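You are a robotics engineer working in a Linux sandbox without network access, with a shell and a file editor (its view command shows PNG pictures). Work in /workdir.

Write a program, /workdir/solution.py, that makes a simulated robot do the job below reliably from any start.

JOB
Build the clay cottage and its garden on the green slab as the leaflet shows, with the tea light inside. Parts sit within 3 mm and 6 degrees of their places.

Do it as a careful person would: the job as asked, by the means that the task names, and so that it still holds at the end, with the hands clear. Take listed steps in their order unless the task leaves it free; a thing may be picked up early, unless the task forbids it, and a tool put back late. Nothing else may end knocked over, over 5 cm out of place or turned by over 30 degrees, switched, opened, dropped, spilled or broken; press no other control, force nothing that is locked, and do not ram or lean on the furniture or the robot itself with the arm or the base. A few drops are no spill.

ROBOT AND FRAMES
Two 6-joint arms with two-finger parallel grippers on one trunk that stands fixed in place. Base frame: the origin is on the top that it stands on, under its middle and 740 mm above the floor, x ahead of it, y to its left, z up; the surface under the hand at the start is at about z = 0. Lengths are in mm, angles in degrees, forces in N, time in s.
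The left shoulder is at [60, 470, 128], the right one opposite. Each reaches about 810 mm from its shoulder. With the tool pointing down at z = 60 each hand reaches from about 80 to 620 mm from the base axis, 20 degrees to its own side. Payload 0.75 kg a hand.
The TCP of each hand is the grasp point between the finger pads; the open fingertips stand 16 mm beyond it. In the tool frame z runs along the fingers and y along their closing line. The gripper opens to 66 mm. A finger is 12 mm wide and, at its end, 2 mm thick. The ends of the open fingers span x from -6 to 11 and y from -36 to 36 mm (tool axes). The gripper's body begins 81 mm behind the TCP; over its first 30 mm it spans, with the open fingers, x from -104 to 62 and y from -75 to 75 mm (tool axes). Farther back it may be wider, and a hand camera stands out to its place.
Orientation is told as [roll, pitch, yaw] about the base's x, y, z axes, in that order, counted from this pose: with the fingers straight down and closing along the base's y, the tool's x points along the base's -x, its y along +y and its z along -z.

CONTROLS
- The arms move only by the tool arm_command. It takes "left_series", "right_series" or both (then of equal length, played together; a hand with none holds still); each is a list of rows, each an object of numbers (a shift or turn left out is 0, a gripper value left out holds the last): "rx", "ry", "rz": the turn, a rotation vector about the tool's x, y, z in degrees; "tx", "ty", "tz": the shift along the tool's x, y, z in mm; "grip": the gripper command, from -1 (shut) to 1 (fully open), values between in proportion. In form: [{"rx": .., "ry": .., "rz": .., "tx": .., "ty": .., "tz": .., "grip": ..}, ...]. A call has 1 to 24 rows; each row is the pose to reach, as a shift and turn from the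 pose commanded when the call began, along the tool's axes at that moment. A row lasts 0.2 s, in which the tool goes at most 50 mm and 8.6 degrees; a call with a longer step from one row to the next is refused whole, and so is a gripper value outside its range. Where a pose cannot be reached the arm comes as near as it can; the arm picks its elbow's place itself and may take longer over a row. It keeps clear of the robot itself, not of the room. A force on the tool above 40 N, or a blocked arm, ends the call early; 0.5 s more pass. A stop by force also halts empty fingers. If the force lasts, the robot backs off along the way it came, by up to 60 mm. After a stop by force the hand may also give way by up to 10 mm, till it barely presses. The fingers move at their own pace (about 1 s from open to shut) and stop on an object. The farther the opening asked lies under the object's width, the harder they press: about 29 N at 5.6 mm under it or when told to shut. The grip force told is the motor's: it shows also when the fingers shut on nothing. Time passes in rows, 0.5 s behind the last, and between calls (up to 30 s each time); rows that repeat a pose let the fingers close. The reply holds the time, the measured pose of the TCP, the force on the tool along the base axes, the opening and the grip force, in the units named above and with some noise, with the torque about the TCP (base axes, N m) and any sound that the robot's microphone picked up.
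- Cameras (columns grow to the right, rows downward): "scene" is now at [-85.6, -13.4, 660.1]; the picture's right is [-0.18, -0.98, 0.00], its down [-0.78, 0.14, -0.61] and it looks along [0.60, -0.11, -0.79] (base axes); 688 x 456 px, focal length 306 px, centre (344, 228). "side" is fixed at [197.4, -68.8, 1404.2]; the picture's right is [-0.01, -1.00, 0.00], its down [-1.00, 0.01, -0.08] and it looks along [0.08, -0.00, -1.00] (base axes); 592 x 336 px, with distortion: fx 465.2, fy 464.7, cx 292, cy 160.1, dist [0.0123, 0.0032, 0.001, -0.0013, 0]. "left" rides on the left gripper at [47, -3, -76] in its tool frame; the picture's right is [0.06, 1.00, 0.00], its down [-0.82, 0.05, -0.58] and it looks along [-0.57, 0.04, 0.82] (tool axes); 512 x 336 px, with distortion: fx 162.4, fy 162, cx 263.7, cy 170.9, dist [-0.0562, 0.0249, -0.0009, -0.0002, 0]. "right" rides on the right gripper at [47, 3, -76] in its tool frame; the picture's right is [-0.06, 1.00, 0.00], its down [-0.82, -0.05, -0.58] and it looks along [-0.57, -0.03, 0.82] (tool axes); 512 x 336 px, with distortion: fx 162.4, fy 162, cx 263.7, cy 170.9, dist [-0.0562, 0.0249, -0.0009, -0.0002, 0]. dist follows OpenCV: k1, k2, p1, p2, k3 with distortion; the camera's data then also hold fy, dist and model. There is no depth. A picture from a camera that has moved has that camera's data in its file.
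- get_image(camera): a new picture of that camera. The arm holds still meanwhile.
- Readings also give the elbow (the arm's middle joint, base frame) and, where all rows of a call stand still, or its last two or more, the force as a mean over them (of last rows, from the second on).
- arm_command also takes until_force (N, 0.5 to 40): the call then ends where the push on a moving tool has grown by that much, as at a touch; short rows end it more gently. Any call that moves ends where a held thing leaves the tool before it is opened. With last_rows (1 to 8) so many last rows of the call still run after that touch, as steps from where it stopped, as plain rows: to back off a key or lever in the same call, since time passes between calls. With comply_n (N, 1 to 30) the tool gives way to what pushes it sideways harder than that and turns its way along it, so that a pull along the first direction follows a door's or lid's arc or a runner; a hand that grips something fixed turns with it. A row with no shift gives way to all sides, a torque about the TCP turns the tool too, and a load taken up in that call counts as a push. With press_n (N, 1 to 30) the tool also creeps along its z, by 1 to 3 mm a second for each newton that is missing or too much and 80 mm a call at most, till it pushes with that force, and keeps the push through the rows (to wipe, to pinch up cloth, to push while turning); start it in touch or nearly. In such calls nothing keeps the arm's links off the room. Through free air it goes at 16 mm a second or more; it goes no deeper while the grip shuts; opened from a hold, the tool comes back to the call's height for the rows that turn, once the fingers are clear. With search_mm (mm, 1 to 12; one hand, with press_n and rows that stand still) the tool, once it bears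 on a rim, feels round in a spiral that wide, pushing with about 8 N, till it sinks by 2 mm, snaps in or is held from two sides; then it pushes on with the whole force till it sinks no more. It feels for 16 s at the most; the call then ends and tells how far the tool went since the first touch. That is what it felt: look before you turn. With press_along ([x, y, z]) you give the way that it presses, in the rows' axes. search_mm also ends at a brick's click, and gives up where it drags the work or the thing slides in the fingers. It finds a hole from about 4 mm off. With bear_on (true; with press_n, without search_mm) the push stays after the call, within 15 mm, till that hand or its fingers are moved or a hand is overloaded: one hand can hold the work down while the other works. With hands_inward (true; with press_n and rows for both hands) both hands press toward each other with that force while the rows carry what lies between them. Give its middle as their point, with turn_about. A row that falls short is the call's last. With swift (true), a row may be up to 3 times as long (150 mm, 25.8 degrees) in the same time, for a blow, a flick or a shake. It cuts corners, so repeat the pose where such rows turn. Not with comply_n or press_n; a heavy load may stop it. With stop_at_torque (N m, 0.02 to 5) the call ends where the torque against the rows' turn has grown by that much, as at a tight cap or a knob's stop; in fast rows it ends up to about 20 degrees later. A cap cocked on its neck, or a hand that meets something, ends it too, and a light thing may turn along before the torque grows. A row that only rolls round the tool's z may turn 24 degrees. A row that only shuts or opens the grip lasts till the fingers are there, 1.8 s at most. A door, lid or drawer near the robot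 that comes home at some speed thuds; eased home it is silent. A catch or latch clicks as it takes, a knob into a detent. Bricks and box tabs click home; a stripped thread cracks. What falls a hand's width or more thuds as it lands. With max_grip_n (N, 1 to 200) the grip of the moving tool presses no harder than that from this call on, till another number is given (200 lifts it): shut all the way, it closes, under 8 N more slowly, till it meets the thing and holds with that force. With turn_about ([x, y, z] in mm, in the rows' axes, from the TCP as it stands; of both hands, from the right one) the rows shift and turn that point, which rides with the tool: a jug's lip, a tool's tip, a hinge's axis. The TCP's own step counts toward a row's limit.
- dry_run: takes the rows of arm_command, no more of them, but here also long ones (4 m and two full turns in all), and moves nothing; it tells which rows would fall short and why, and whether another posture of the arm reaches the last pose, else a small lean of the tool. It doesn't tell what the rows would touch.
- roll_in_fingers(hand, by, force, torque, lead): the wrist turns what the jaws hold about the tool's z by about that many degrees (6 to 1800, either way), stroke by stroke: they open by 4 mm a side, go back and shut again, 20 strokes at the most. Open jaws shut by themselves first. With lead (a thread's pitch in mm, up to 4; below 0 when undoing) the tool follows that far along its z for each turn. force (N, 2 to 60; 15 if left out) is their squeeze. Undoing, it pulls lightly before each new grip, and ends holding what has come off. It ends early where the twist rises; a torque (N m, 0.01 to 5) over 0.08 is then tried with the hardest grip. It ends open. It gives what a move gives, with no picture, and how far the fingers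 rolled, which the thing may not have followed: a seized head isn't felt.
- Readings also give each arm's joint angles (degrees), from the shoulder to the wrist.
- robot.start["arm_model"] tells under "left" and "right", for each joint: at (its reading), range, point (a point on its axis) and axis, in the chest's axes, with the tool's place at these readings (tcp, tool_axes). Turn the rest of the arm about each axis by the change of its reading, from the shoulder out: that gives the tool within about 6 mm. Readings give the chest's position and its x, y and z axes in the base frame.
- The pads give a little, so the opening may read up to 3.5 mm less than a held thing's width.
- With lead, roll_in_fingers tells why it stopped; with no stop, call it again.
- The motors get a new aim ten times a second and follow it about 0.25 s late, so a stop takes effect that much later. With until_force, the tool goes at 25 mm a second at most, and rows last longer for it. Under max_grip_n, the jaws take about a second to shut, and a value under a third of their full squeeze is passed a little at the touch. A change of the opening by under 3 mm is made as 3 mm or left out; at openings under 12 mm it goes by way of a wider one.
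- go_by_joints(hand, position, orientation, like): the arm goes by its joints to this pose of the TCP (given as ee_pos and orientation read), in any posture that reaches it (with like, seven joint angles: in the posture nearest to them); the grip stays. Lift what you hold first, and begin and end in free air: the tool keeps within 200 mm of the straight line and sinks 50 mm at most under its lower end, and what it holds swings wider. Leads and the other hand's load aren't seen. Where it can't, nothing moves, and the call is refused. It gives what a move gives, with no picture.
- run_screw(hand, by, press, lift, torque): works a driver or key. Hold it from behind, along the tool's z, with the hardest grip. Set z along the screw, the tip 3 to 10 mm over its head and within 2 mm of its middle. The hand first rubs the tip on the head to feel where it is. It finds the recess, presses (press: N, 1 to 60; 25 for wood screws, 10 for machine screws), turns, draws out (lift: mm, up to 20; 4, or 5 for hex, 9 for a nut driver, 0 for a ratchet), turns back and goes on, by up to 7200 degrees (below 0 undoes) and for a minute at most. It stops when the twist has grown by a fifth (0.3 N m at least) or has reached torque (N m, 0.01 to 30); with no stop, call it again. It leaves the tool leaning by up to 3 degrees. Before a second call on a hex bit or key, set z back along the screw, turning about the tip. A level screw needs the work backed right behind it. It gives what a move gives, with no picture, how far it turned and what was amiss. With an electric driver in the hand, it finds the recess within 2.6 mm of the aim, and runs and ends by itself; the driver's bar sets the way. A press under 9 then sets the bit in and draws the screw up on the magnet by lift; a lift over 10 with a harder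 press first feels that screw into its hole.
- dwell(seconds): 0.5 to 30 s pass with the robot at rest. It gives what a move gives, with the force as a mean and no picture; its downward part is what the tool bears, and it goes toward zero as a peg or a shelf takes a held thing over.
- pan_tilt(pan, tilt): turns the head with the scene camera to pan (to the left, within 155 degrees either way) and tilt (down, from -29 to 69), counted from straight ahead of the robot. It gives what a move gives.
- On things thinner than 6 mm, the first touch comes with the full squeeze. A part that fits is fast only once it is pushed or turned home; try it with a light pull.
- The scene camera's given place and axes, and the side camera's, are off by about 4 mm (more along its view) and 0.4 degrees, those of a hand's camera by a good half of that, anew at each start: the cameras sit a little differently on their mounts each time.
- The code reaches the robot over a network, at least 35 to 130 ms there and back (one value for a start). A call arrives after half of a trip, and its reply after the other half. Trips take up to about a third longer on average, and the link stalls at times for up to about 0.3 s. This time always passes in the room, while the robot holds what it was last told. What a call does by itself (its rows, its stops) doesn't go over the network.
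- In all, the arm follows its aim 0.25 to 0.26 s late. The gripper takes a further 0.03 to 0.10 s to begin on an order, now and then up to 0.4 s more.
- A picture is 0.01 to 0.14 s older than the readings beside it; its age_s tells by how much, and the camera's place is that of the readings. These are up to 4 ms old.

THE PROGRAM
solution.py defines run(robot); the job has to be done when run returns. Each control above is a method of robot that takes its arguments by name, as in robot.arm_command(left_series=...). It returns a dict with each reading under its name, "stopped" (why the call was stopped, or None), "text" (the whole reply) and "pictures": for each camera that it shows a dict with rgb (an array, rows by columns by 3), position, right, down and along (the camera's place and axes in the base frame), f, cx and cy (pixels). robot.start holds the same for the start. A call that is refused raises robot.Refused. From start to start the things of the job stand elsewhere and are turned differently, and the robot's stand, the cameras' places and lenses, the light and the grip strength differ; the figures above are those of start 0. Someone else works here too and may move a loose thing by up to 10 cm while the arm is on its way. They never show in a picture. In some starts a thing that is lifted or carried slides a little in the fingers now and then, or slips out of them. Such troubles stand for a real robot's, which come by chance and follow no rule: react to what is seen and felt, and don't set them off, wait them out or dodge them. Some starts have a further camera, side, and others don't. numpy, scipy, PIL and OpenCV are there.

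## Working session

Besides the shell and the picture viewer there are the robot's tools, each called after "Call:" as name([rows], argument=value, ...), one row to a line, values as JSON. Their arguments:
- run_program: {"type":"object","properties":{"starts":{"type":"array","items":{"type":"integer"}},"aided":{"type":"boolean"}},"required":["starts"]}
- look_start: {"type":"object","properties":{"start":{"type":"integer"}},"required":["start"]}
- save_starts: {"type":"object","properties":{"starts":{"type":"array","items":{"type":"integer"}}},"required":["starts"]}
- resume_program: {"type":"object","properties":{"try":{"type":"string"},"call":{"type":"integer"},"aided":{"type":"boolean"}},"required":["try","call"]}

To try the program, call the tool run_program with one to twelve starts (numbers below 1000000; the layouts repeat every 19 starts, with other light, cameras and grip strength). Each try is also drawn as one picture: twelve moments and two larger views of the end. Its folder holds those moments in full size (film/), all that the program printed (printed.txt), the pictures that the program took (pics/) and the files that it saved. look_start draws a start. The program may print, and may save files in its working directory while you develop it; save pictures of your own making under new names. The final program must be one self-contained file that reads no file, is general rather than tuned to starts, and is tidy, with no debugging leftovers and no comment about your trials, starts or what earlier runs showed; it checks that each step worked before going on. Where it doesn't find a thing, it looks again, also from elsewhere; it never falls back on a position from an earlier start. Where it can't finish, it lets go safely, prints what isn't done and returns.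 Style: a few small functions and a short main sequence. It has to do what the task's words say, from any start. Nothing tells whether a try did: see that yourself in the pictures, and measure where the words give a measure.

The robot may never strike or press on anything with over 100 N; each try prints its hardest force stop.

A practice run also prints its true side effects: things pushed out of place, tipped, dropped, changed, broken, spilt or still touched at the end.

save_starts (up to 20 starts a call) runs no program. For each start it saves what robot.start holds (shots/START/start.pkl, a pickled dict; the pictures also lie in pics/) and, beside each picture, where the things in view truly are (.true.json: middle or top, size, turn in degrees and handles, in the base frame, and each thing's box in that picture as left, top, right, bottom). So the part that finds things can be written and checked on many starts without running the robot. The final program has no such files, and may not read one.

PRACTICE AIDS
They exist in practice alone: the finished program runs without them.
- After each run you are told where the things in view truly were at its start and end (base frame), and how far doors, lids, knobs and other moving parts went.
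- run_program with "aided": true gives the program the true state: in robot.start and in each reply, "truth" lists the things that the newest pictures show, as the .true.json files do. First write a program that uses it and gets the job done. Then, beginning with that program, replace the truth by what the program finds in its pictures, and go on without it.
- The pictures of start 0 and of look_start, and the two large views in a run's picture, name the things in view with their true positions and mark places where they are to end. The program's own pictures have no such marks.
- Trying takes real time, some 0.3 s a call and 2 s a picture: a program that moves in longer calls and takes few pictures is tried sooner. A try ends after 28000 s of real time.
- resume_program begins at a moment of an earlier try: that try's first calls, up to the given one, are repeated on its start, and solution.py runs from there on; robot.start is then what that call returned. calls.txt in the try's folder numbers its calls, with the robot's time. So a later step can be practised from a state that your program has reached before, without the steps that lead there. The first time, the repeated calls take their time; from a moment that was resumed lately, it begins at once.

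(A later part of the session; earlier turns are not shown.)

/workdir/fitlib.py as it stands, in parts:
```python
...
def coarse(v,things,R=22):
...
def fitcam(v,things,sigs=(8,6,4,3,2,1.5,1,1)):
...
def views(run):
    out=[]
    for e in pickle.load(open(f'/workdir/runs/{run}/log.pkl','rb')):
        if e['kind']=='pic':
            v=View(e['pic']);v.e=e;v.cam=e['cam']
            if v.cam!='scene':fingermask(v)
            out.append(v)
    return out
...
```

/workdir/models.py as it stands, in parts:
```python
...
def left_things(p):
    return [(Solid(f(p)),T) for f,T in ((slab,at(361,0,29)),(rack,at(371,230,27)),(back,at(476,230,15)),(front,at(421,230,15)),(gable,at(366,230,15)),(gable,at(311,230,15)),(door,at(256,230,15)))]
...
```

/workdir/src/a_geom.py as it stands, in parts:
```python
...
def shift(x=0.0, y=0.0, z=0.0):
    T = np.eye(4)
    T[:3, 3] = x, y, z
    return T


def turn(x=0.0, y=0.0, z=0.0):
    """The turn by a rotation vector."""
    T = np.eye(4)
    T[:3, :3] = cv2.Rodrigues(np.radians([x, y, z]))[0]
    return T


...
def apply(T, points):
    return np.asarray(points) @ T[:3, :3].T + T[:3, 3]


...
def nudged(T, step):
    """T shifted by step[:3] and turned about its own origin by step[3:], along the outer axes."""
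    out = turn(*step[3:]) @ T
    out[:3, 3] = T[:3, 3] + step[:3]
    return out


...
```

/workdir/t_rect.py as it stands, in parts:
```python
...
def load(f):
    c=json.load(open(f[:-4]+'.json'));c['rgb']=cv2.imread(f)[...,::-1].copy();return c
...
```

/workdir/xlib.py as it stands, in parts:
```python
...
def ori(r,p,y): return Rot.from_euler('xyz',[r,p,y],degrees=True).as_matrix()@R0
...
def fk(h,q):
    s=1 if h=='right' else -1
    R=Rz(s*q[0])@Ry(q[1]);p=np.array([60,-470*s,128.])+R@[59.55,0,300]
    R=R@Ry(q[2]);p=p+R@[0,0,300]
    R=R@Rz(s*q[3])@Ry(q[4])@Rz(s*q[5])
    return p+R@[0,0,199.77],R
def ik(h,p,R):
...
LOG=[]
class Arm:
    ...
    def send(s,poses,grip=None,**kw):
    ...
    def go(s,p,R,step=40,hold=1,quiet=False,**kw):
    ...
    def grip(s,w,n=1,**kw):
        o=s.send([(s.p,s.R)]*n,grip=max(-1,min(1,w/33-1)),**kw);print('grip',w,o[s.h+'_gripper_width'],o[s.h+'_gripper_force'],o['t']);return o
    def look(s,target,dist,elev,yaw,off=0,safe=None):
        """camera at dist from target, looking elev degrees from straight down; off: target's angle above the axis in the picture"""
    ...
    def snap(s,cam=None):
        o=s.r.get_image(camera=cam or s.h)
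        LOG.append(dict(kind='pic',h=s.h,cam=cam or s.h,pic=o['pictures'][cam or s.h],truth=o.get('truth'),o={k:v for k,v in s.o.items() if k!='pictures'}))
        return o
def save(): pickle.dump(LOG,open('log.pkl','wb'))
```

View /workdir/v/a.png

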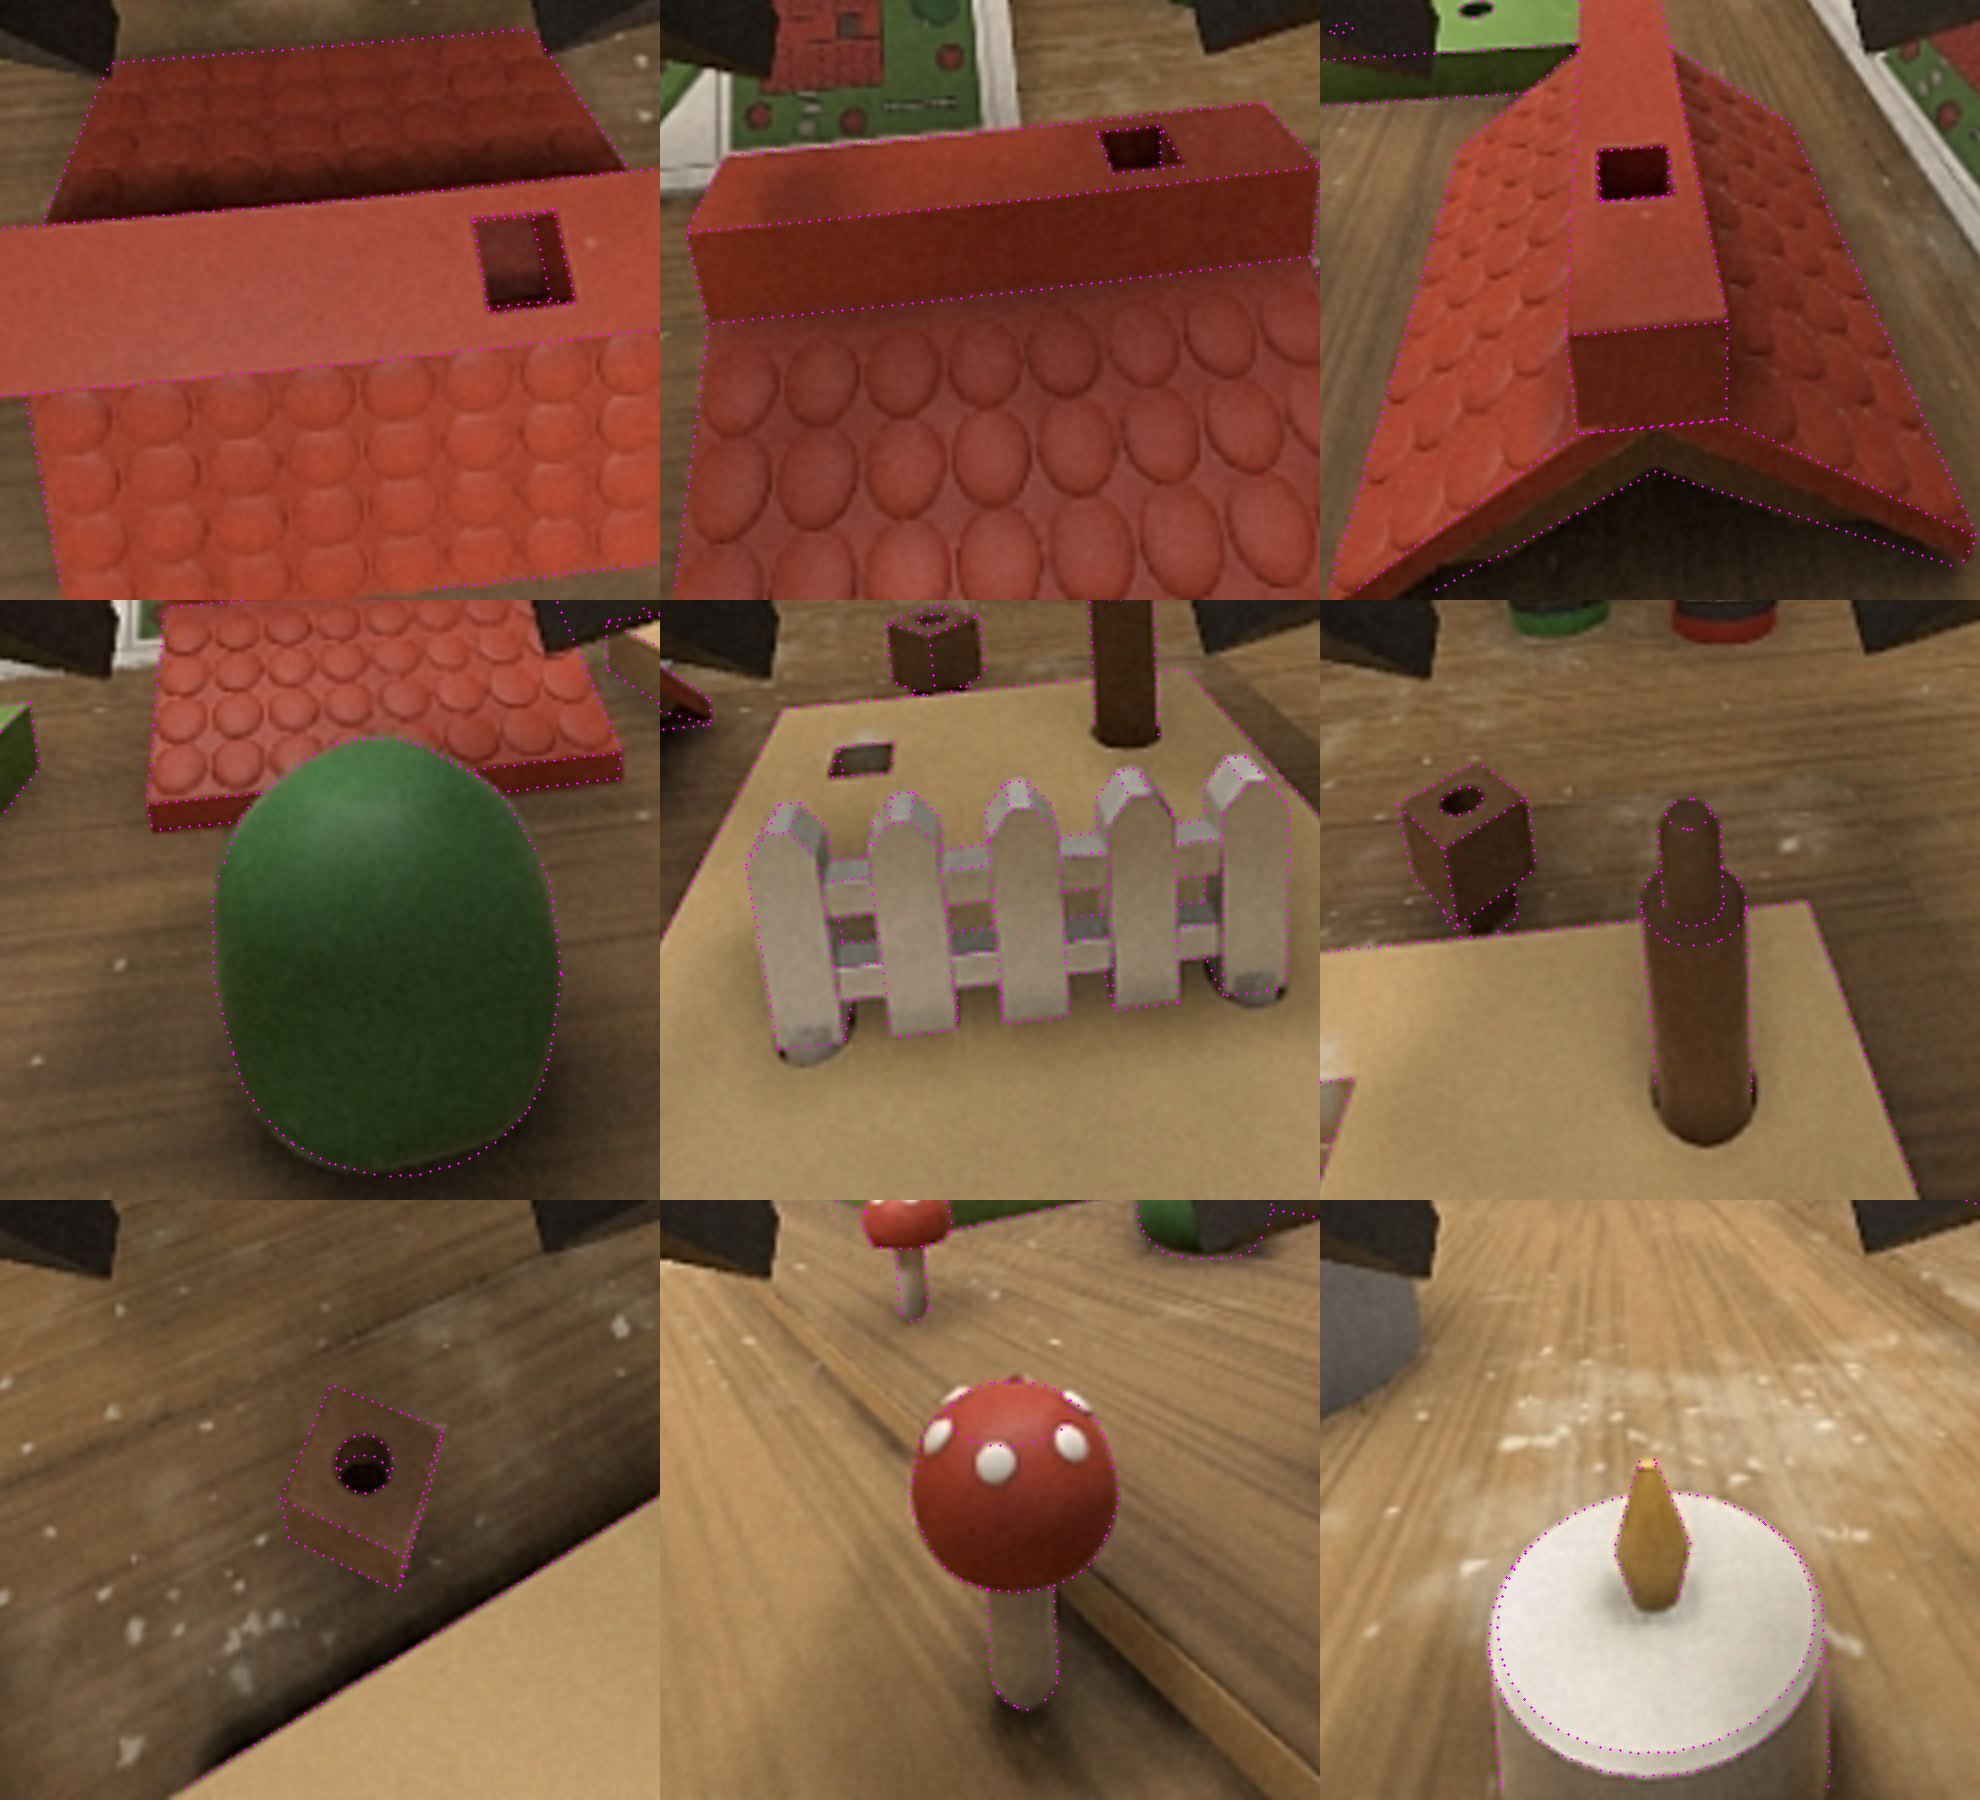

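```bash
cd /workdir; cat > t3.py <<'EOF'
from models import *
import xlib
from scipy.optimize import least_squares
VL,PL=pickle.load(open('v/left.pkl','rb'));VR,PR=pickle.load(open('v/right.pkl','rb'))
th=left_things(P)
ex=[v for v in views('004_start1') if v.cam=='left'][11:]
for v in ex: coarse(v,th);fitcam(v,th)
for v in VL:
    v.c=ex[0].c;v.f=ex[0].f;fitcam(v,th,(2,1,1))
VL+=ex
pickle.dump(VL,open('v/left2.pkl','wb'))
def chain(h,q):
    s=1 if h=='right' else -1
    F=[shift(60,-470*s,128)@turn(z=s*q[0])];F.append(F[-1]@turn(y=q[1]));F.append(F[-1]@shift(59.55,0,300)@turn(y=q[2]))
    F.append(F[-1]@shift(z=200)@turn(z=s*q[3]));F.append(F[-1]@shift(z=100)@turn(y=q[4]));F.append(F[-1]@turn(z=s*q[5])@shift(z=199.77))
    return F
def grav(h,q):
    s=1 if h=='right' else -1
    F=chain(h,q);ax=[s*F[0][:3,2],F[1][:3,1],F[2][:3,1],s*F[3][:3,2],F[4][:3,1],s*F[5][:3,2]]
    ms=[(1,.79,[20,0,200]),(2,.32,[0,0,105]),(3,.41,[0,0,50]),(4,.12,[0,0,45]),(5,.65,[-10,0,-100])]
    return np.array([sum(m*9.81e-3*np.cross(apply(F[l],c)-F[j][:3,3],-UP)@ax[j] for l,m,c in ms if l>=j) for j in range(6)])
for h,V in (('left',VL),('right',VR)):
    E=[]
    for v in V:
        o=v.e['o'];T=np.eye(4);T[:3,:3]=xlib.ori(*o[h+'_orientation']);T[:3,3]=o[h+'_ee_pos'];E.append(inv(T)@v.T0)
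    M=nudged(E[0],np.mean([gap(E[0],e) for e in E],0));print(M.round(4).tolist(),np.std([gap(M,e) for e in E],0))
    Q=[]
    for v in V:
        T=v.T0@inv(M);Q.append(xlib.ik(h,T[:3,3],T[:3,:3]))
    G=[grav(h,q) for q in Q]
    for name in ('offs','offs+flex','offs+flex+play'):
        def res(x,raw=False):
            r=np.array([gap(chain(h,q+x[:6]+('flex' in name)*x[12:18]*g+('play' in name)*x[18:24]*np.tanh(g/.03))[-1]@nudged(M,x[6:12]),v.T) for q,g,v in zip(Q,G,V)])
            if raw:return r
            return np.r_[(r/[.2,.2,.2,.1,.1,.1]).ravel(),x/np.r_[[2]*6,[2]*3,[.25]*3,[1]*12]]
        s=least_squares(res,np.zeros(24),loss='soft_l1');r=res(s.x,True)
        print(h,name,s.x.reshape(4,6),'rms',r.std(0))
    print(np.c_[r,G,Q].round(2))
EOF
python3 t3.py
```

```text
[[0.0593, -0.8164, -0.5744, 46.708], [0.9982, 0.0487, 0.0337, -3.0861], [0.0005, -0.5754, 0.8178, -76.0218], [0.0, 0.0, 0.0, 1.0]] [0.3 0.3 0.2 0.  0.  0. ]
left offs [[ 0.6  1.  -1.2 -2.7  1.7  0.4]
 [ 2.2 -2.9 -3.3  0.1 -0.1  0. ]
 [ 0.   0.   0.   0.   0.   0. ]
 [ 0.   0.   0.   0.   0.   0. ]] rms [0.7 1.1 0.7 0.1 0.1 0.1]
left offs+flex [[ 0.6  1.6 -1.3 -2.7  1.6  0.4]
 [ 2.2 -3.  -3.7  0.1 -0.1  0. ]
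 [-0.  -0.1  0.  -0.3 -0.1 -0. ]
 [ 0.   0.   0.   0.   0.   0. ]] rms [0.7 1.1 0.3 0.1 0.2 0. ]
left offs+flex+play [[ 0.6  1.3 -1.1 -2.7  1.6  0.4]
 [ 2.2 -3.  -3.7  0.1 -0.1  0. ]
 [ 0.  -0.1  0.  -0.5  0.2  0. ]
 [ 0.   0.3 -0.3  0.1 -0.   0.1]] rms [0.7 1.1 0.3 0.1 0.2 0. ]
[[   1.8    2.7   -0.1   -0.1    0.2    0.     0.     3.2    2.7    0.4   -0.3    0.    76.7   -5.1  139.7  -66.8   54.7  123.2]
 [   1.4    1.9    0.    -0.     0.2   -0.     0.     4.3    2.8    0.4   -0.3    0.    71.2    4.8  119.9  -38.5   75.5  128.4]
 [   0.9    1.6   -0.5   -0.2    0.2   -0.1    0.     3.3    3.2    0.4   -0.1    0.    66.6   -9.4  131.9  -55.9   51.8  101.5]
 [  -0.5   -1.     0.3    0.1    0.1    0.     0.     5.5    3.6    0.2    0.2    0.    38.3    8.2  101.1  -14.3   55.    45. ]
 [  -1.5   -1.7   -0.2    0.1   -0.6    0.     0.     6.5    3.7    0.1    0.2    0.    33.4   17.3   89.5  -12.2   56.4   38.6]
 [  -0.8   -2.1    0.6    0.2   -0.3   -0.1    0.     7.8    3.6    0.     0.1    0.    27.9   33.5   63.3    0.3   83.3   28.3]
 [   0.1   -0.9    0.3    0.     0.    -0.1    0.     7.2    3.4    0.4   -0.1    0.    45.9   29.1   72.7  -28.3   87.1  110. ]
 [  -1.1   -1.5    0.2   -0.    -0.3    0.1    0.     5.3    3.6   -0.2    0.2    0.    20.2    6.2  108.3   27.8   44.6  -56. ]
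 [  -1.5   -2.     0.3    0.2   -0.2    0.1    0.     4.8    3.2   -0.4   -0.1   -0.    12.2    5.   114.3   47.1   60.5 -102.3]
 [   0.1   -2.2    0.6    0.2    0.     0.     0.     7.5    3.4   -0.4   -0.2   -0.    19.7   32.5   69.8   28.6   88.8 -113.6]
 [   1.1   -2.4    0.4    0.2    0.1    0.     0.     8.     3.3   -0.2   -0.3   -0.    26.2   41.    54.2   11.8  106.8 -152.4]
 [   0.3   -1.5    0.5    0.2    0.1   -0.     0.     6.8    3.3   -0.1   -0.2   -0.    30.1   25.5   77.3   10.6   93.9 -150.7]
 [   1.6    0.5   -0.     0.1    0.2   -0.2    0.     4.     3.1   -0.2   -0.2   -0.    46.7   -1.4  115.1   11.2   75.9 -136.7]
 [   0.2   -0.7    0.     0.1   -0.1   -0.     0.     8.6    3.6    0.     0.    -0.    55.    45.6   47.    -0.1   90.3    0.3]
 [   0.7   -0.    -0.     0.1    0.1   -0.     0.     8.2    3.6   -0.     0.1    0.    56.5   39.7   61.3    0.9   78.8  -33.2]
 [  -0.1    0.2   -0.2    0.    -0.     0.1    0.     7.3    3.5   -0.2    0.2    0.    51.5   28.4   85.6   17.3   51.1  -47.7]
 [   0.5    0.1    0.     0.1    0.1   -0.     0.     7.4    3.5    0.3    0.1    0.    62.4   30.1   79.4  -22.3   60.9   71.9]
 [   0.1   -0.9    0.1    0.3   -0.     0.     0.     8.2    3.6    0.     0.     0.    53.2   40.    58.3    2.1   83.    53.2]
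 [   0.2   -0.2    0.3    0.2   -0.     0.     0.     7.4    3.4    0.     0.    -0.    54.8   31.    76.3    2.5   75.6   54.2]
 [   0.4   -1.    -0.1   -0.     0.     0.     0.     8.4    3.7   -0.1    0.1    0.    50.1   40.6   58.1    2.6   74.6  -20.5]
 [   0.5    0.3    0.1    0.     0.1   -0.     0.     7.7    3.7    0.     0.2   -0.    58.8   31.    74.7   -1.4   58.5    4.3]
 [   0.8   -0.1    0.     0.1    0.1   -0.     0.     7.8    3.5   -0.1    0.    -0.    55.    35.5   66.     6.8   77.8  -86.5]
 [  -0.     0.1    0.1   -0.     0.    -0.     0.     7.     3.7   -0.1    0.3    0.    50.9   22.6   85.5    8.2   53.   -22.9]
 [   0.2   -0.4    0.2    0.1   -0.     0.     0.     7.1    3.7   -0.1    0.3    0.    50.1   23.7   83.5    8.5   53.9  -24. ]
 [  -0.1   -0.    -0.2   -0.    -0.    -0.     0.     7.     3.7   -0.1    0.3    0.    50.9   23.8   84.5    8.3   53.5  -22.9]
 [  -0.1   -0.     0.    -0.    -0.     0.     0.     7.     3.7   -0.1    0.3    0.    51.8   23.2   86.2    8.    52.8  -22.1]
 [  -0.2    0.1   -0.1   -0.    -0.     0.     0.     7.     3.7   -0.1    0.3    0.    51.3   23.2   85.5    8.1   53.1  -22.7]
 [  -0.2    0.1   -0.1   -0.1   -0.    -0.     0.     6.9    3.6   -0.1    0.3    0.    50.3   22.6   87.3    8.6   52.6  -24.1]
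 [   0.2    0.    -0.2   -0.     0.     0.     0.     6.9    3.7   -0.1    0.3    0.    50.9   22.5   85.5    8.3   53.1  -23. ]
 [   0.1    0.1   -0.1   -0.1    0.    -0.     0.     7.1    3.7   -0.1    0.3    0.    51.5   23.8   83.6    8.    53.6  -22.2]
 [   0.1    0.    -0.3   -0.     0.     0.     0.     7.     3.7   -0.1    0.3    0.    51.3   23.8   84.6    8.1   53.4  -22.7]
 [  -0.     0.1   -0.3    0.     0.     0.     0.     7.     3.7   -0.1    0.3    0.    51.2   23.5   84.1    8.1   55.   -22.6]
 [   0.2    0.1   -0.1   -0.     0.    -0.     0.     7.     3.7   -0.1    0.3    0.    51.1   23.4   84.5    8.1   53.6  -22.7]
 [  -0.1    0.    -0.2   -0.     0.     0.     0.     7.     3.7   -0.1    0.3    0.    51.1   23.4   85.5    8.2   52.2  -23. ]
 [  -0.1   -0.    -0.2   -0.    -0.     0.     0.     7.     3.7   -0.1    0.3    0.    51.1   23.4   85.5    8.3   53.1  -23. ]]
[[-0.0599, -0.817, -0.5735, 47.5852], [0.9982, -0.0485, -0.0352, 2.2042], [0.001, -0.5746, 0.8184, -75.8702], [0.0, 0.0, 0.0, 1.0]] [0.3 0.5 0.3 0.  0.  0. ]
right offs [[-0.  -0.  -0.   0.7 -0.2  0.9]
 [-1.4  0.7 -1.9  0.1 -0.   0. ]
 [ 0.   0.   0.   0.   0.   0. ]
 [ 0.   0.   0.   0.   0.   0. ]] rms [0.5 0.8 0.5 0.2 0.1 0.1]
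right offs+flex [[-0.   0.1 -0.9  0.7 -0.3  0.9]
 [-1.6  0.6 -2.   0.1  0.   0. ]
 [ 0.  -0.   0.3  0.1 -0.6 -0. ]
 [ 0.   0.   0.   0.   0.   0. ]] rms [0.5 0.5 0.3 0.2 0.1 0.1]
right offs+flex+play [[-0.   0.1 -0.8  0.7 -0.3  0.9]
 [-1.6  0.6 -1.9  0.1  0.   0. ]
 [-0.  -0.   0.3  0.3 -0.6 -0. ]
 [-0.   0.  -0.2 -0.   0.  -1.1]] rms [0.5 0.5 0.3 0.2 0.1 0.1]
[[   0.6   -0.    -0.1    0.1    0.1    0.     0.     8.3    3.6    0.     0.    -0.    49.    41.8   54.1    3.5   87.3   48.5]
 [  -0.1   -0.7   -0.7   -0.1   -0.1    0.     0.     8.     3.6   -0.    -0.    -0.    29.8   36.6   59.8    2.8   88.9   30. ]
 [   0.1    0.2    0.2    0.    -0.2   -0.     0.     5.2    3.5    0.3    0.1    0.    46.5    7.1  111.9  -46.1   40.4   77.6]
 [   0.1    0.5   -0.8   -0.1    0.     0.1    0.     6.     3.4   -0.4   -0.    -0.    15.    15.3   98.8   39.4   61.7  -92.9]
 [  -0.6   -0.    -0.     0.2    0.2    0.3    0.     4.5    2.8    0.4   -0.3    0.    63.5    6.5  128.9  -73.7   45.7  119.9]
 [  -0.4   -0.2   -0.2   -0.1   -0.     0.2    0.     3.2    3.     0.2   -0.1    0.    30.    -8.5  143.4  -80.8   20.6  102.8]
 [  -1.2   -0.4   -0.    -0.4   -0.2   -0.2    0.     4.1    3.4    0.1    0.3    0.    17.4   -3.1  129.   -36.5   18.3   48.9]
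 [  -0.1    0.1   -0.2   -0.4    0.1   -0.     0.     6.5    3.5    0.1    0.2    0.    18.5   19.4   92.6  -10.4   56.3   43.5]
 [  -1.1    1.     0.2   -0.1   -0.    -0.1    0.     0.7    2.9   -0.1   -0.4   -0.    45.3  -31.5  170.8  130.2   14.4 -140.4]
 [  -0.8    1.6    0.4    0.     0.    -0.2    0.     3.5    2.7   -0.1   -0.5   -0.    76.8   -2.6  145.9  143.5   16.6 -153.3]
 [  -0.1    0.1    0.1    0.    -0.2   -0.1    0.     8.6    3.6    0.     0.    -0.    54.9   46.1   46.6   -0.3   90.3    0.1]
 [   0.5   -0.2    0.3    0.1    0.    -0.     0.     8.5    3.7   -0.1    0.2    0.    57.4   42.5   58.9    9.3   66.   -35.1]
 [   0.2    0.2   -0.     0.2    0.1    0.     0.     7.7    3.5    0.     0.    -0.    54.7   34.    71.3    2.4   77.2   53.9]
 [   0.2   -0.1    0.     0.1    0.1   -0.1    0.     7.8    3.6    0.1    0.1   -0.    49.2   34.    70.    -2.5   69.8   20.4]
 [  -0.3    0.2    0.     0.1    0.1    0.1    0.     6.1    3.1    0.1    0.     0.    54.3   18.9  101.5   -0.3   59.    54.5]]
```

```bash
cd /workdir; cat > t4.py <<'EOF'
from models import *
import xlib
from scipy.optimize import least_squares
np.set_printoptions(precision=2)
VL=pickle.load(open('v/left2.pkl','rb'));VR,PR=pickle.load(open('v/right.pkl','rb'))
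src=open('t3.py').read();exec(src[src.index('def chain'):src.index("for h,V in")])
def chain2(h,q,x):
    s=1 if h=='right' else -1
    return nudged(shift(60,-470*s,128),np.r_[x[0:5],0])@turn(z=s*q[0])@turn(y=q[1])@shift(59.55,x[5],300+x[6])@turn(y=q[2])@shift(z=300+x[7])@turn(z=s*q[3])@turn(y=q[4])@turn(z=s*q[5])@shift(z=199.77)
for h,V in (('left',VL),('right',VR)):
    E=[]
    for v in V:
        o=v.e['o'];T=np.eye(4);T[:3,:3]=xlib.ori(*o[h+'_orientation']);T[:3,3]=o[h+'_ee_pos'];E.append(inv(T)@v.T0)
    M=nudged(E[0],np.median([gap(E[0],e) for e in E],0));print(M[:3,3])
    if h=='left': print(np.array([gap(M,e) for e in E])[:,:3].T)
    Q=[]
    for v in V:
        T=v.T0@inv(M);Q.append(xlib.ik(h,T[:3,3],T[:3,:3]))
    G=[grav(h,q) for q in Q]
    for name in ('flex base','flex base tilt','flex link','flex base link','flex base play','base'):
        mk=np.r_[[1]*12,['flex' in name]*6,['play' in name]*6,['base' in name]*3,['tilt' in name]*2,['link' in name]*3]
        def res(x,raw=False):
            y=x*mk
            r=np.array([gap(chain2(h,q+y[:6]+y[12:18]*g+y[18:24]*np.tanh(g/.03),y[24:])@nudged(M,y[6:12]),v.T) for q,g,v in zip(Q,G,V)])
            if raw:return r
            return np.r_[(r/[.2,.2,.2,.1,.1,.1]).ravel(),x/np.r_[[2]*6,[2]*3,[.25]*3,[1]*12,[5]*3,[1]*2,[3]*3]]
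        s=least_squares(res,np.zeros(32),loss='soft_l1');r=res(s.x,True)
        print(h,name,'\n',s.x[:6],s.x[6:12],s.x[12:][mk[12:]>0],'\n   rms',r.std(0),s.cost)
EOF
python3 t4.py
```

```text
[ 46.68  -3.18 -76.06]
[[ 0.35  0.36  0.12  0.18  0.24  0.41  0.78 -0.22 -0.12 -0.28 -0.39 -0.13 -0.13  0.11 -0.28 -0.3   0.45  0.59  0.69  0.25  0.16 -0.06 -0.28  0.   -0.35  0.07 -0.28  0.1  -0.2   0.    0.02 -0.39
  -0.24 -0.19 -0.01]
 [-0.35  0.05  0.03 -0.18 -0.   -0.26  0.58 -0.03  0.25  0.9   0.8   0.73  0.69 -0.01 -0.22  0.27  0.02 -0.34 -0.06 -0.04 -0.14  0.57 -0.17 -0.28  0.29  0.24  0.06  0.13 -0.15  0.06 -0.16 -0.32
   0.    0.18 -0.01]
 [ 0.28 -0.32 -0.06 -0.15 -0.28 -0.17 -0.06  0.33  0.63  0.   -0.03  0.18  0.28  0.02  0.12 -0.09 -0.12  0.16  0.12  0.08  0.44 -0.11  0.17  0.15 -0.18  0.13  0.21  0.22 -0.06  0.05 -0.08 -0.19
  -0.06 -0.18 -0.15]]
left flex base 
 [ 0.8   0.39 -0.43 -2.7   1.33  0.6 ] [ 2.81 -3.06 -2.11  0.06 -0.24  0.01] [-0.   -0.01  0.07  0.3   0.08  0.02  3.85 -2.22  1.61] 
   rms [0.34 0.17 0.23 0.05 0.13 0.05] 71.55930443222165
left flex base tilt 
 [ 0.78  0.15 -0.37 -2.64  1.38  0.57] [ 2.85 -3.08 -2.3   0.08 -0.24  0.01] [ 0.   -0.01  0.04  0.1   0.04  0.03  3.75 -2.1   1.31  0.26  0.13] 
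   rms [0.34 0.16 0.17 0.05 0.11 0.05] 59.35921908711795
left flex link 
 [ 0.8   0.88 -1.1  -2.69  1.56  0.6 ] [ 3.23 -2.72 -0.63  0.06 -0.14  0.01] [-0.   -0.05  0.13 -0.13 -0.   -0.    1.39  3.04  1.33] 
   rms [0.53 0.77 0.19 0.07 0.15 0.05] 160.2992127094661
left flex base link 
 [ 0.78  0.35 -0.4  -2.7   1.33  0.58] [ 2.78 -3.08 -2.18  0.07 -0.24  0.01] [-0.   -0.    0.07  0.31  0.08  0.02  3.97 -2.25  1.7  -0.19 -0.2   0.04] 
   rms [0.34 0.16 0.23 0.06 0.13 0.04] 71.19945102622475
left flex base play 
 [ 0.79  0.31 -0.33 -2.7   1.32  0.59] [ 2.83 -3.06 -2.09  0.07 -0.23  0.01] [ 0.   -0.01  0.07  0.33  0.05  0.01 -0.    0.08 -0.08 -0.01  0.    0.46  3.84 -2.26  1.65] 
   rms [0.34 0.16 0.23 0.06 0.13 0.04] 71.25859928574594
left base 
 [ 0.79  0.34 -0.23 -2.7   1.36  0.59] [ 2.9  -3.07 -2.32  0.07 -0.17  0.01] [ 3.75 -2.18  1.16] 
   rms [0.34 0.16 0.24 0.06 0.14 0.05] 74.38017861501356
[ 47.48   2.04 -75.88]
right flex base 
 [-0.21  0.3  -0.78  0.65 -0.26  0.78] [-1.82  0.47 -1.88  0.06  0.04  0.  ] [-0.   -0.04  0.19  0.08 -0.56 -0.02 -1.61  0.71 -0.01] 
   rms [0.35 0.3  0.32 0.16 0.12 0.14] 58.61509685984163
right flex base tilt 
 [-0.19 -0.23 -0.33  0.49 -0.24  0.82] [-1.63  0.34 -1.67  0.14  0.01  0.01] [-0.   -0.02  0.04 -0.03 -0.09 -0.01 -1.74  0.94  0.09 -0.13  0.44] 
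   rms [0.31 0.37 0.13 0.06 0.09 0.1 ] 38.191168191127716
right flex link 
 [-0.29  0.27 -0.99  0.65 -0.27  0.71] [-1.6   0.62 -1.44  0.02 -0.03  0.  ] [-0.   -0.05  0.29  0.3  -0.42 -0.02  2.13  0.59 -0.3 ] 
   rms [0.3  0.41 0.29 0.16 0.13 0.14] 59.1534761407088
right flex base link 
 [-0.28  0.43 -0.99  0.64 -0.18  0.73] [-1.72  0.39 -1.73  0.03  0.06  0.01] [ 0.   -0.06  0.23  0.07 -0.4  -0.02 -1.05  0.19 -1.44  1.4   1.1  -0.61] 
   rms [0.27 0.26 0.3  0.16 0.13 0.14] 52.02210684666455
right flex base play 
 [-0.21  0.25 -0.59  0.66 -0.28  0.77] [-1.82  0.45 -1.84  0.05  0.04  0.  ] [ 0.   -0.04  0.17  0.21 -0.84 -0.02 -0.    0.06 -0.14 -0.04  0.09 -0.58 -1.66  0.71  0.06] 
   rms [0.33 0.32 0.32 0.16 0.11 0.13] 57.10124757941477
right base 
 [-0.23 -0.05 -0.16  0.62 -0.16  0.77] [-1.69  0.5  -1.77  0.02  0.07  0.  ] [-1.61  0.99 -0.56] 
   rms [0.35 0.34 0.46 0.15 0.13 0.11] 68.76865700568348
```

```bash
cd /workdir; cat > x3.py <<'EOF'
def run(robot):
    A={h:Arm(robot,h) for h in ('left','right')}
    LOG.append(dict(kind='start',o={k:v for k,v in robot.start.items() if k!='pictures'}))
    A['left'].go([370,110,170],ori(0,-15,-50));A['right'].go([300,-200,170],ori(0,-10,50))
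    q0={h:ik(h,a.p,a.R) for h,a in A.items()}
    def both(dqs,tag):
        kw={}
        for h,a in A.items():
            rows=[]
            for dq in dqs:
                p,R=fk(h,q0[h]+dq)
                d=a.R.T@(p-a.p);rv=Rot.from_matrix(a.R.T@R).as_rotvec(degrees=True)
                rows.append(dict(zip(('tx','ty','tz','rx','ry','rz'),map(float,np.r_[d,rv]))))
            a.p,a.R=p,R;kw[h+'_series']=rows
        o=robot.arm_command(**kw)
        LOG.append(dict(kind='q',tag=tag,q={h:q0[h]+dqs[-1] for h in A},o={k:v for k,v in o.items() if k!='pictures'}))
    sc=np.array([.4,1.5,1,.8,.8,1.]);rng=np.random.default_rng(0)
    t=time.time()
    both([-1.5*sc],'init')
    for k in list(np.arange(-1.4,1.01,.1))+list(np.arange(.9,-1.51,-.1)): both([k*sc],'stair')
    for i in range(30): both([rng.normal(size=6)*sc*1.2],'rand')
    for i in range(10):
        c=rng.normal(size=6)*sc*1.5
        both([c]+[c+(-1)**k*sc*(1.5-k*.1) for k in range(12)]+[c],'dither')
    print(t,time.time()-t)
    save()
EOF
cat xlib.py x3.py > solution.py
```

```text
(no output)
```

Call:
run_program(starts=[1,2,3])

```text
start 1: the program crashed; ended at 69 s after 84 calls; force stops 0; side effects: none; picture: runs/005_start1/film.png
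truly, at the start (base frame, mm): green clay garden slab middle [361.0, 0.0, 19.0], turned -90.0 degrees; battery tea light middle [111.0, -113.0, 17.0], turned 173.0 degrees; cottage back wall middle [476.0, 230.0, 46.0], turned -90.0 degrees; cottage doorway wall middle [421.0, 230.0, 46.0], turned -90.0 degrees; blue clay door middle [256.0, 230.0, 42.0], turned -90.0 degrees; cottage gable wall middle [366.0, 230.0, 57.0], turned -90.0 degrees; cottage gable wall middle [311.0, 230.0, 57.0], turned -90.0 degrees; red clay roof middle [456.0, -210.0, 41.0], turned -90.0 degrees; square clay chimney middle [498.0, -341.0, 25.0], turned 131.0 degrees; clay tree trunk middle [446.0, -385.0, 44.0], turned -90.0 degrees; clay tree crown middle [341.0, -200.0, 30.0], turned -90.0 degrees; white clay fence middle [381.0, -355.0, 36.0], turned -90.0 degrees; red clay toadstool middle [231.0, -189.0, 27.0], turned 133.0 degrees; red clay toadstool middle [183.0, -382.0, 18.0], turned 33.0 degrees; red clay toadstool middle [194.0, -287.0, 18.0], turned 105.0 degrees; cottage ware board middle [371.0, 0.0, 5.0], turned -90.0 degrees
truly, at the end (base frame, mm): green clay garden slab middle [361.0, 0.0, 19.0], turned -90.0 degrees; battery tea light middle [111.0, -113.0, 17.0], turned 173.0 degrees; cottage back wall middle [476.0, 230.0, 46.0], turned -90.0 degrees; cottage doorway wall middle [421.0, 230.0, 46.0], turned -90.0 degrees; blue clay door middle [256.0, 230.0, 42.0], turned -90.0 degrees; cottage gable wall middle [366.0, 230.0, 57.0], turned -90.0 degrees; cottage gable wall middle [311.0, 230.0, 57.0], turned -90.0 degrees; red clay roof middle [456.0, -210.0, 41.0], turned -90.0 degrees; square clay chimney middle [498.0, -341.0, 25.0], turned 131.0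 degrees; clay tree trunk middle [446.0, -385.0, 44.0], turned -90.0 degrees; clay tree crown middle [341.0, -200.0, 30.0], turned -90.0 degrees; white clay fence middle [381.0, -355.0, 36.0], turned -90.0 degrees; red clay toadstool middle [231.0, -189.0, 27.0], turned 133.0 degrees; red clay toadstool middle [183.0, -382.0, 18.0], turned 33.0 degrees; red clay toadstool middle [194.0, -287.0, 18.0], turned 105.0 degrees; cottage ware board middle [371.0, 0.0, 5.0], turned -90.0 degrees
left cmd [370. 110. 170.] err [-0.4 -1.4 -6.3] [-0.1, -13.8, -49.8] [3.5, -5.7, 0.3] 65.9 2.2
right cmd [ 300. -200.  170.] err [ 0.2  1.6 -1.7] [0.0, -9.6, 49.7] [3.0, 3.7, 0.9] 65.9 4.4
Traceback (most recent call last):
  File "solution.py", line 101, in run
    both([c]+[c+(-1)**k*sc*(1.5-k*.1) for k in range(12)]+[c],'dither')
    ~~~~^^^^^^^^^^^^^^^^^^^^^^^^^^^^^^^^^^^^^^^^^^^^^^^^^^^^^^^^^^^^^^^
  File "solution.py", line 92, in both
    o=robot.arm_command(**kw)
Refused: row 3 steps farther than a row can; nothing moved

start 2: the program crashed; ended at 75 s after 84 calls; force stops 0; side effects: none; picture: runs/005_start2/film.png
truly, at the start (base frame, mm): green clay garden slab middle [361.0, 0.0, 19.0], turned -90.0 degrees; battery tea light middle [195.0, -28.0, 23.0], turned 31.0 degrees; cottage back wall middle [476.0, 230.0, 46.0], turned -90.0 degrees; cottage doorway wall middle [421.0, 230.0, 46.0], turned -90.0 degrees; blue clay door middle [256.0, 230.0, 42.0], turned -90.0 degrees; cottage gable wall middle [366.0, 230.0, 57.0], turned -90.0 degrees; cottage gable wall middle [311.0, 230.0, 57.0], turned -90.0 degrees; red clay roof middle [456.0, -210.0, 41.0], turned -90.0 degrees; square clay chimney middle [512.0, -384.0, 25.0], turned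 18.0 degrees; clay tree trunk middle [446.0, -385.0, 44.0], turned -90.0 degrees; clay tree crown middle [341.0, -200.0, 30.0], turned -90.0 degrees; white clay fence middle [381.0, -355.0, 36.0], turned -90.0 degrees; red clay toadstool middle [249.0, -127.0, 27.0], turned -9.0 degrees; red clay toadstool middle [188.0, -256.0, 18.0], turned -130.0 degrees; red clay toadstool middle [228.0, -206.0, 26.0], turned 136.0 degrees; slab rack middle [371.0, 230.0, 18.0], turned -90.0 degrees
truly, at the end (base frame, mm): green clay garden slab middle [361.0, 0.0, 19.0], turned -90.0 degrees; battery tea light middle [195.0, -28.0, 23.0], turned 31.0 degrees; cottage back wall middle [476.0, 230.0, 46.0], turned -90.0 degrees; cottage doorway wall middle [421.0, 230.0, 46.0], turned -90.0 degrees; blue clay door middle [256.0, 230.0, 42.0], turned -90.0 degrees; cottage gable wall middle [366.0, 230.0, 57.0], turned -90.0 degrees; cottage gable wall middle [311.0, 230.0, 57.0], turned -90.0 degrees; red clay roof middle [456.0, -210.0, 41.0], turned -90.0 degrees; square clay chimney middle [512.0, -384.0, 25.0], turned 18.0 degrees; clay tree trunk middle [446.0, -385.0, 44.0], turned -90.0 degrees; clay tree crown middle [341.0, -200.0, 30.0], turned -90.0 degrees; white clay fence middle [381.0, -355.0, 36.0], turned -90.0 degrees; red clay toadstool middle [249.0, -127.0, 27.0], turned -9.0 degrees; red clay toadstool middle [188.0, -256.0, 18.0], turned -130.0 degrees; red clay toadstool middle [228.0, -206.0, 26.0], turned 136.0 degrees; cottage ware board middle [371.0, 0.0, 5.0], turned -90.0 degrees
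left cmd [370. 110. 170.] err [-1.7 -1.4  4.4] [-0.1, -15.6, -50.0] [0.3, -0.2, 2.4] 65.9 2.2
right cmd [ 300. -200.  170.] err [ 1.3  0.6 -3.1] [0.2, -9.4, 49.8] [2.8, 4.0, 0.8] 65.9 4.5
Traceback (most recent call last):
  File "solution.py", line 101, in run
    both([c]+[c+(-1)**k*sc*(1.5-k*.1) for k in range(12)]+[c],'dither')
    ~~~~^^^^^^^^^^^^^^^^^^^^^^^^^^^^^^^^^^^^^^^^^^^^^^^^^^^^^^^^^^^^^^^
  File "solution.py", line 92, in both
    o=robot.arm_command(**kw)
Refused: row 3 steps farther than a row can; nothing moved

start 3: the program crashed; ended at 68 s after 84 calls; force stops 0; side effects: none; picture: runs/005_start3/film.png
truly, at the start (base frame, mm): green clay garden slab middle [366.0, 16.0, 19.0], turned -14.0 degrees; battery tea light middle [154.0, 42.0, 17.0], turned 178.0 degrees; cottage back wall middle [476.0, 230.0, 46.0], turned -90.0 degrees; cottage doorway wall middle [421.0, 230.0, 46.0], turned -90.0 degrees; blue clay door middle [256.0, 230.0, 42.0], turned -90.0 degrees; cottage gable wall middle [366.0, 230.0, 57.0], turned -90.0 degrees; cottage gable wall middle [311.0, 230.0, 57.0], turned -90.0 degrees; red clay roof middle [467.0, -182.0, 41.0], turned -84.0 degrees; square clay chimney middle [531.0, -301.0, 25.0], turned -117.0 degrees; clay tree trunk middle [446.0, -385.0, 44.0], turned -90.0 degrees; clay tree crown middle [341.0, -200.0, 30.0], turned -90.0 degrees; white clay fence middle [381.0, -355.0, 36.0], turned -90.0 degrees; red clay toadstool middle [136.0, -80.0, 9.0], turned -115.0 degrees; red clay toadstool middle [179.0, -358.0, 18.0], turned -17.0 degrees; red clay toadstool middle [169.0, -193.0, 18.0], turned -21.0 degrees; slab rack middle [371.0, 230.0, 18.0], turned -90.0 degrees
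truly, at the end (base frame, mm): green clay garden slab middle [366.0, 16.0, 19.0], turned -14.0 degrees; battery tea light middle [154.0, 42.0, 17.0], turned 178.0 degrees; cottage back wall middle [476.0, 230.0, 46.0], turned -90.0 degrees; cottage doorway wall middle [421.0, 230.0, 46.0], turned -90.0 degrees; blue clay door middle [256.0, 230.0, 42.0], turned -90.0 degrees; cottage gable wall middle [366.0, 230.0, 57.0], turned -90.0 degrees; cottage gable wall middle [311.0, 230.0, 57.0], turned -90.0 degrees; red clay roof middle [467.0, -182.0, 41.0], turned -84.0 degrees; square clay chimney middle [531.0, -301.0, 25.0], turned -117.0 degrees; clay tree trunk middle [446.0, -385.0, 44.0], turned -90.0 degrees; clay tree crown middle [341.0, -200.0, 30.0], turned -90.0 degrees; white clay fence middle [381.0, -355.0, 36.0], turned -90.0 degrees; red clay toadstool middle [136.0, -80.0, 9.0], turned -115.0 degrees; red clay toadstool middle [179.0, -358.0, 18.0], turned -17.0 degrees; red clay toadstool middle [169.0, -193.0, 18.0], turned -21.0 degrees; cottage ware board middle [371.0, 0.0, 5.0], turned -90.0 degrees
left cmd [370. 110. 170.] err [ 0.2 -0.8  5.2] [0.0, -15.4, -50.1] [0.2, -1.3, 2.5] 66.0 2.2
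right cmd [ 300. -200.  170.] err [ 0.2  1.6 -3.1] [0.1, -9.5, 49.8] [2.6, 4.4, 0.2] 66.0 4.3
Traceback (most recent call last):
  File "solution.py", line 101, in run
    both([c]+[c+(-1)**k*sc*(1.5-k*.1) for k in range(12)]+[c],'dither')
    ~~~~^^^^^^^^^^^^^^^^^^^^^^^^^^^^^^^^^^^^^^^^^^^^^^^^^^^^^^^^^^^^^^^
  File "solution.py", line 92, in both
    o=robot.arm_command(**kw)
Refused: row 3 steps farther than a row can; nothing moved
```

```bash
cd /workdir; ls -la --time-style=full-iso runs/005_start*/printed.txt runs/005_start*/solution.py; python3 - <<'EOF'
s=open('x3.py').read()
a=s.index("    for i in range(10):");b=s.index("    print(t,")
s=s[:a]+'''    L,R=A['left'],A['right']
    for a,p in ((L,[330,60,90]),(R,[330,-60,90])):
        back=(a.p,a.R)
        a.go(p,ori(0,25,-60 if a is L else 60),quiet=True)
        for w in (66,50,35,20,8,0): a.send([(a.p,a.R)],grip=w/33-1);a.snap()
        a.grip(66);a.go(*back,quiet=True)
    L.go([280,200,200],ori(0,-55,-90),quiet=True)
    for y in (90,45,0,-45,-90):
        R.go([280,-60,120],ori(0,0,y),quiet=True)
        L.look([280,-60,160],235,80,-90,off=22)
        if y in(90,0):
            L.look([280,-60,130],150,90,-90,off=25)
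            L.look([280,-60,160],235,80,-90,off=22)
        R.snap('scene')
'''+s[b:]
open('x3.py','w').write(s.replace('def run(','def main(')+'''
def run(robot):
    try: main(robot)
    finally: save()
''')
EOF
cat xlib.py x3.py > solution.py
```

```text
-rw-r--r-- 1 agent agent  944 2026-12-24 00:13:26.516604686 +0000 runs/005_start1/printed.txt
-rw-r--r-- 1 agent agent 5576 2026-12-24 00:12:00.033420655 +0000 runs/005_start1/solution.py
-rw-r--r-- 1 agent agent  944 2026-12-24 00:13:38.109007960 +0000 runs/005_start2/printed.txt
-rw-r--r-- 1 agent agent 5576 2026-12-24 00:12:01.890817622 +0000 runs/005_start2/solution.py
-rw-r--r-- 1 agent agent  943 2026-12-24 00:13:25.517695171 +0000 runs/005_start3/printed.txt
-rw-r--r-- 1 agent agent 5576 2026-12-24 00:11:59.940079412 +0000 runs/005_start3/solution.py
```

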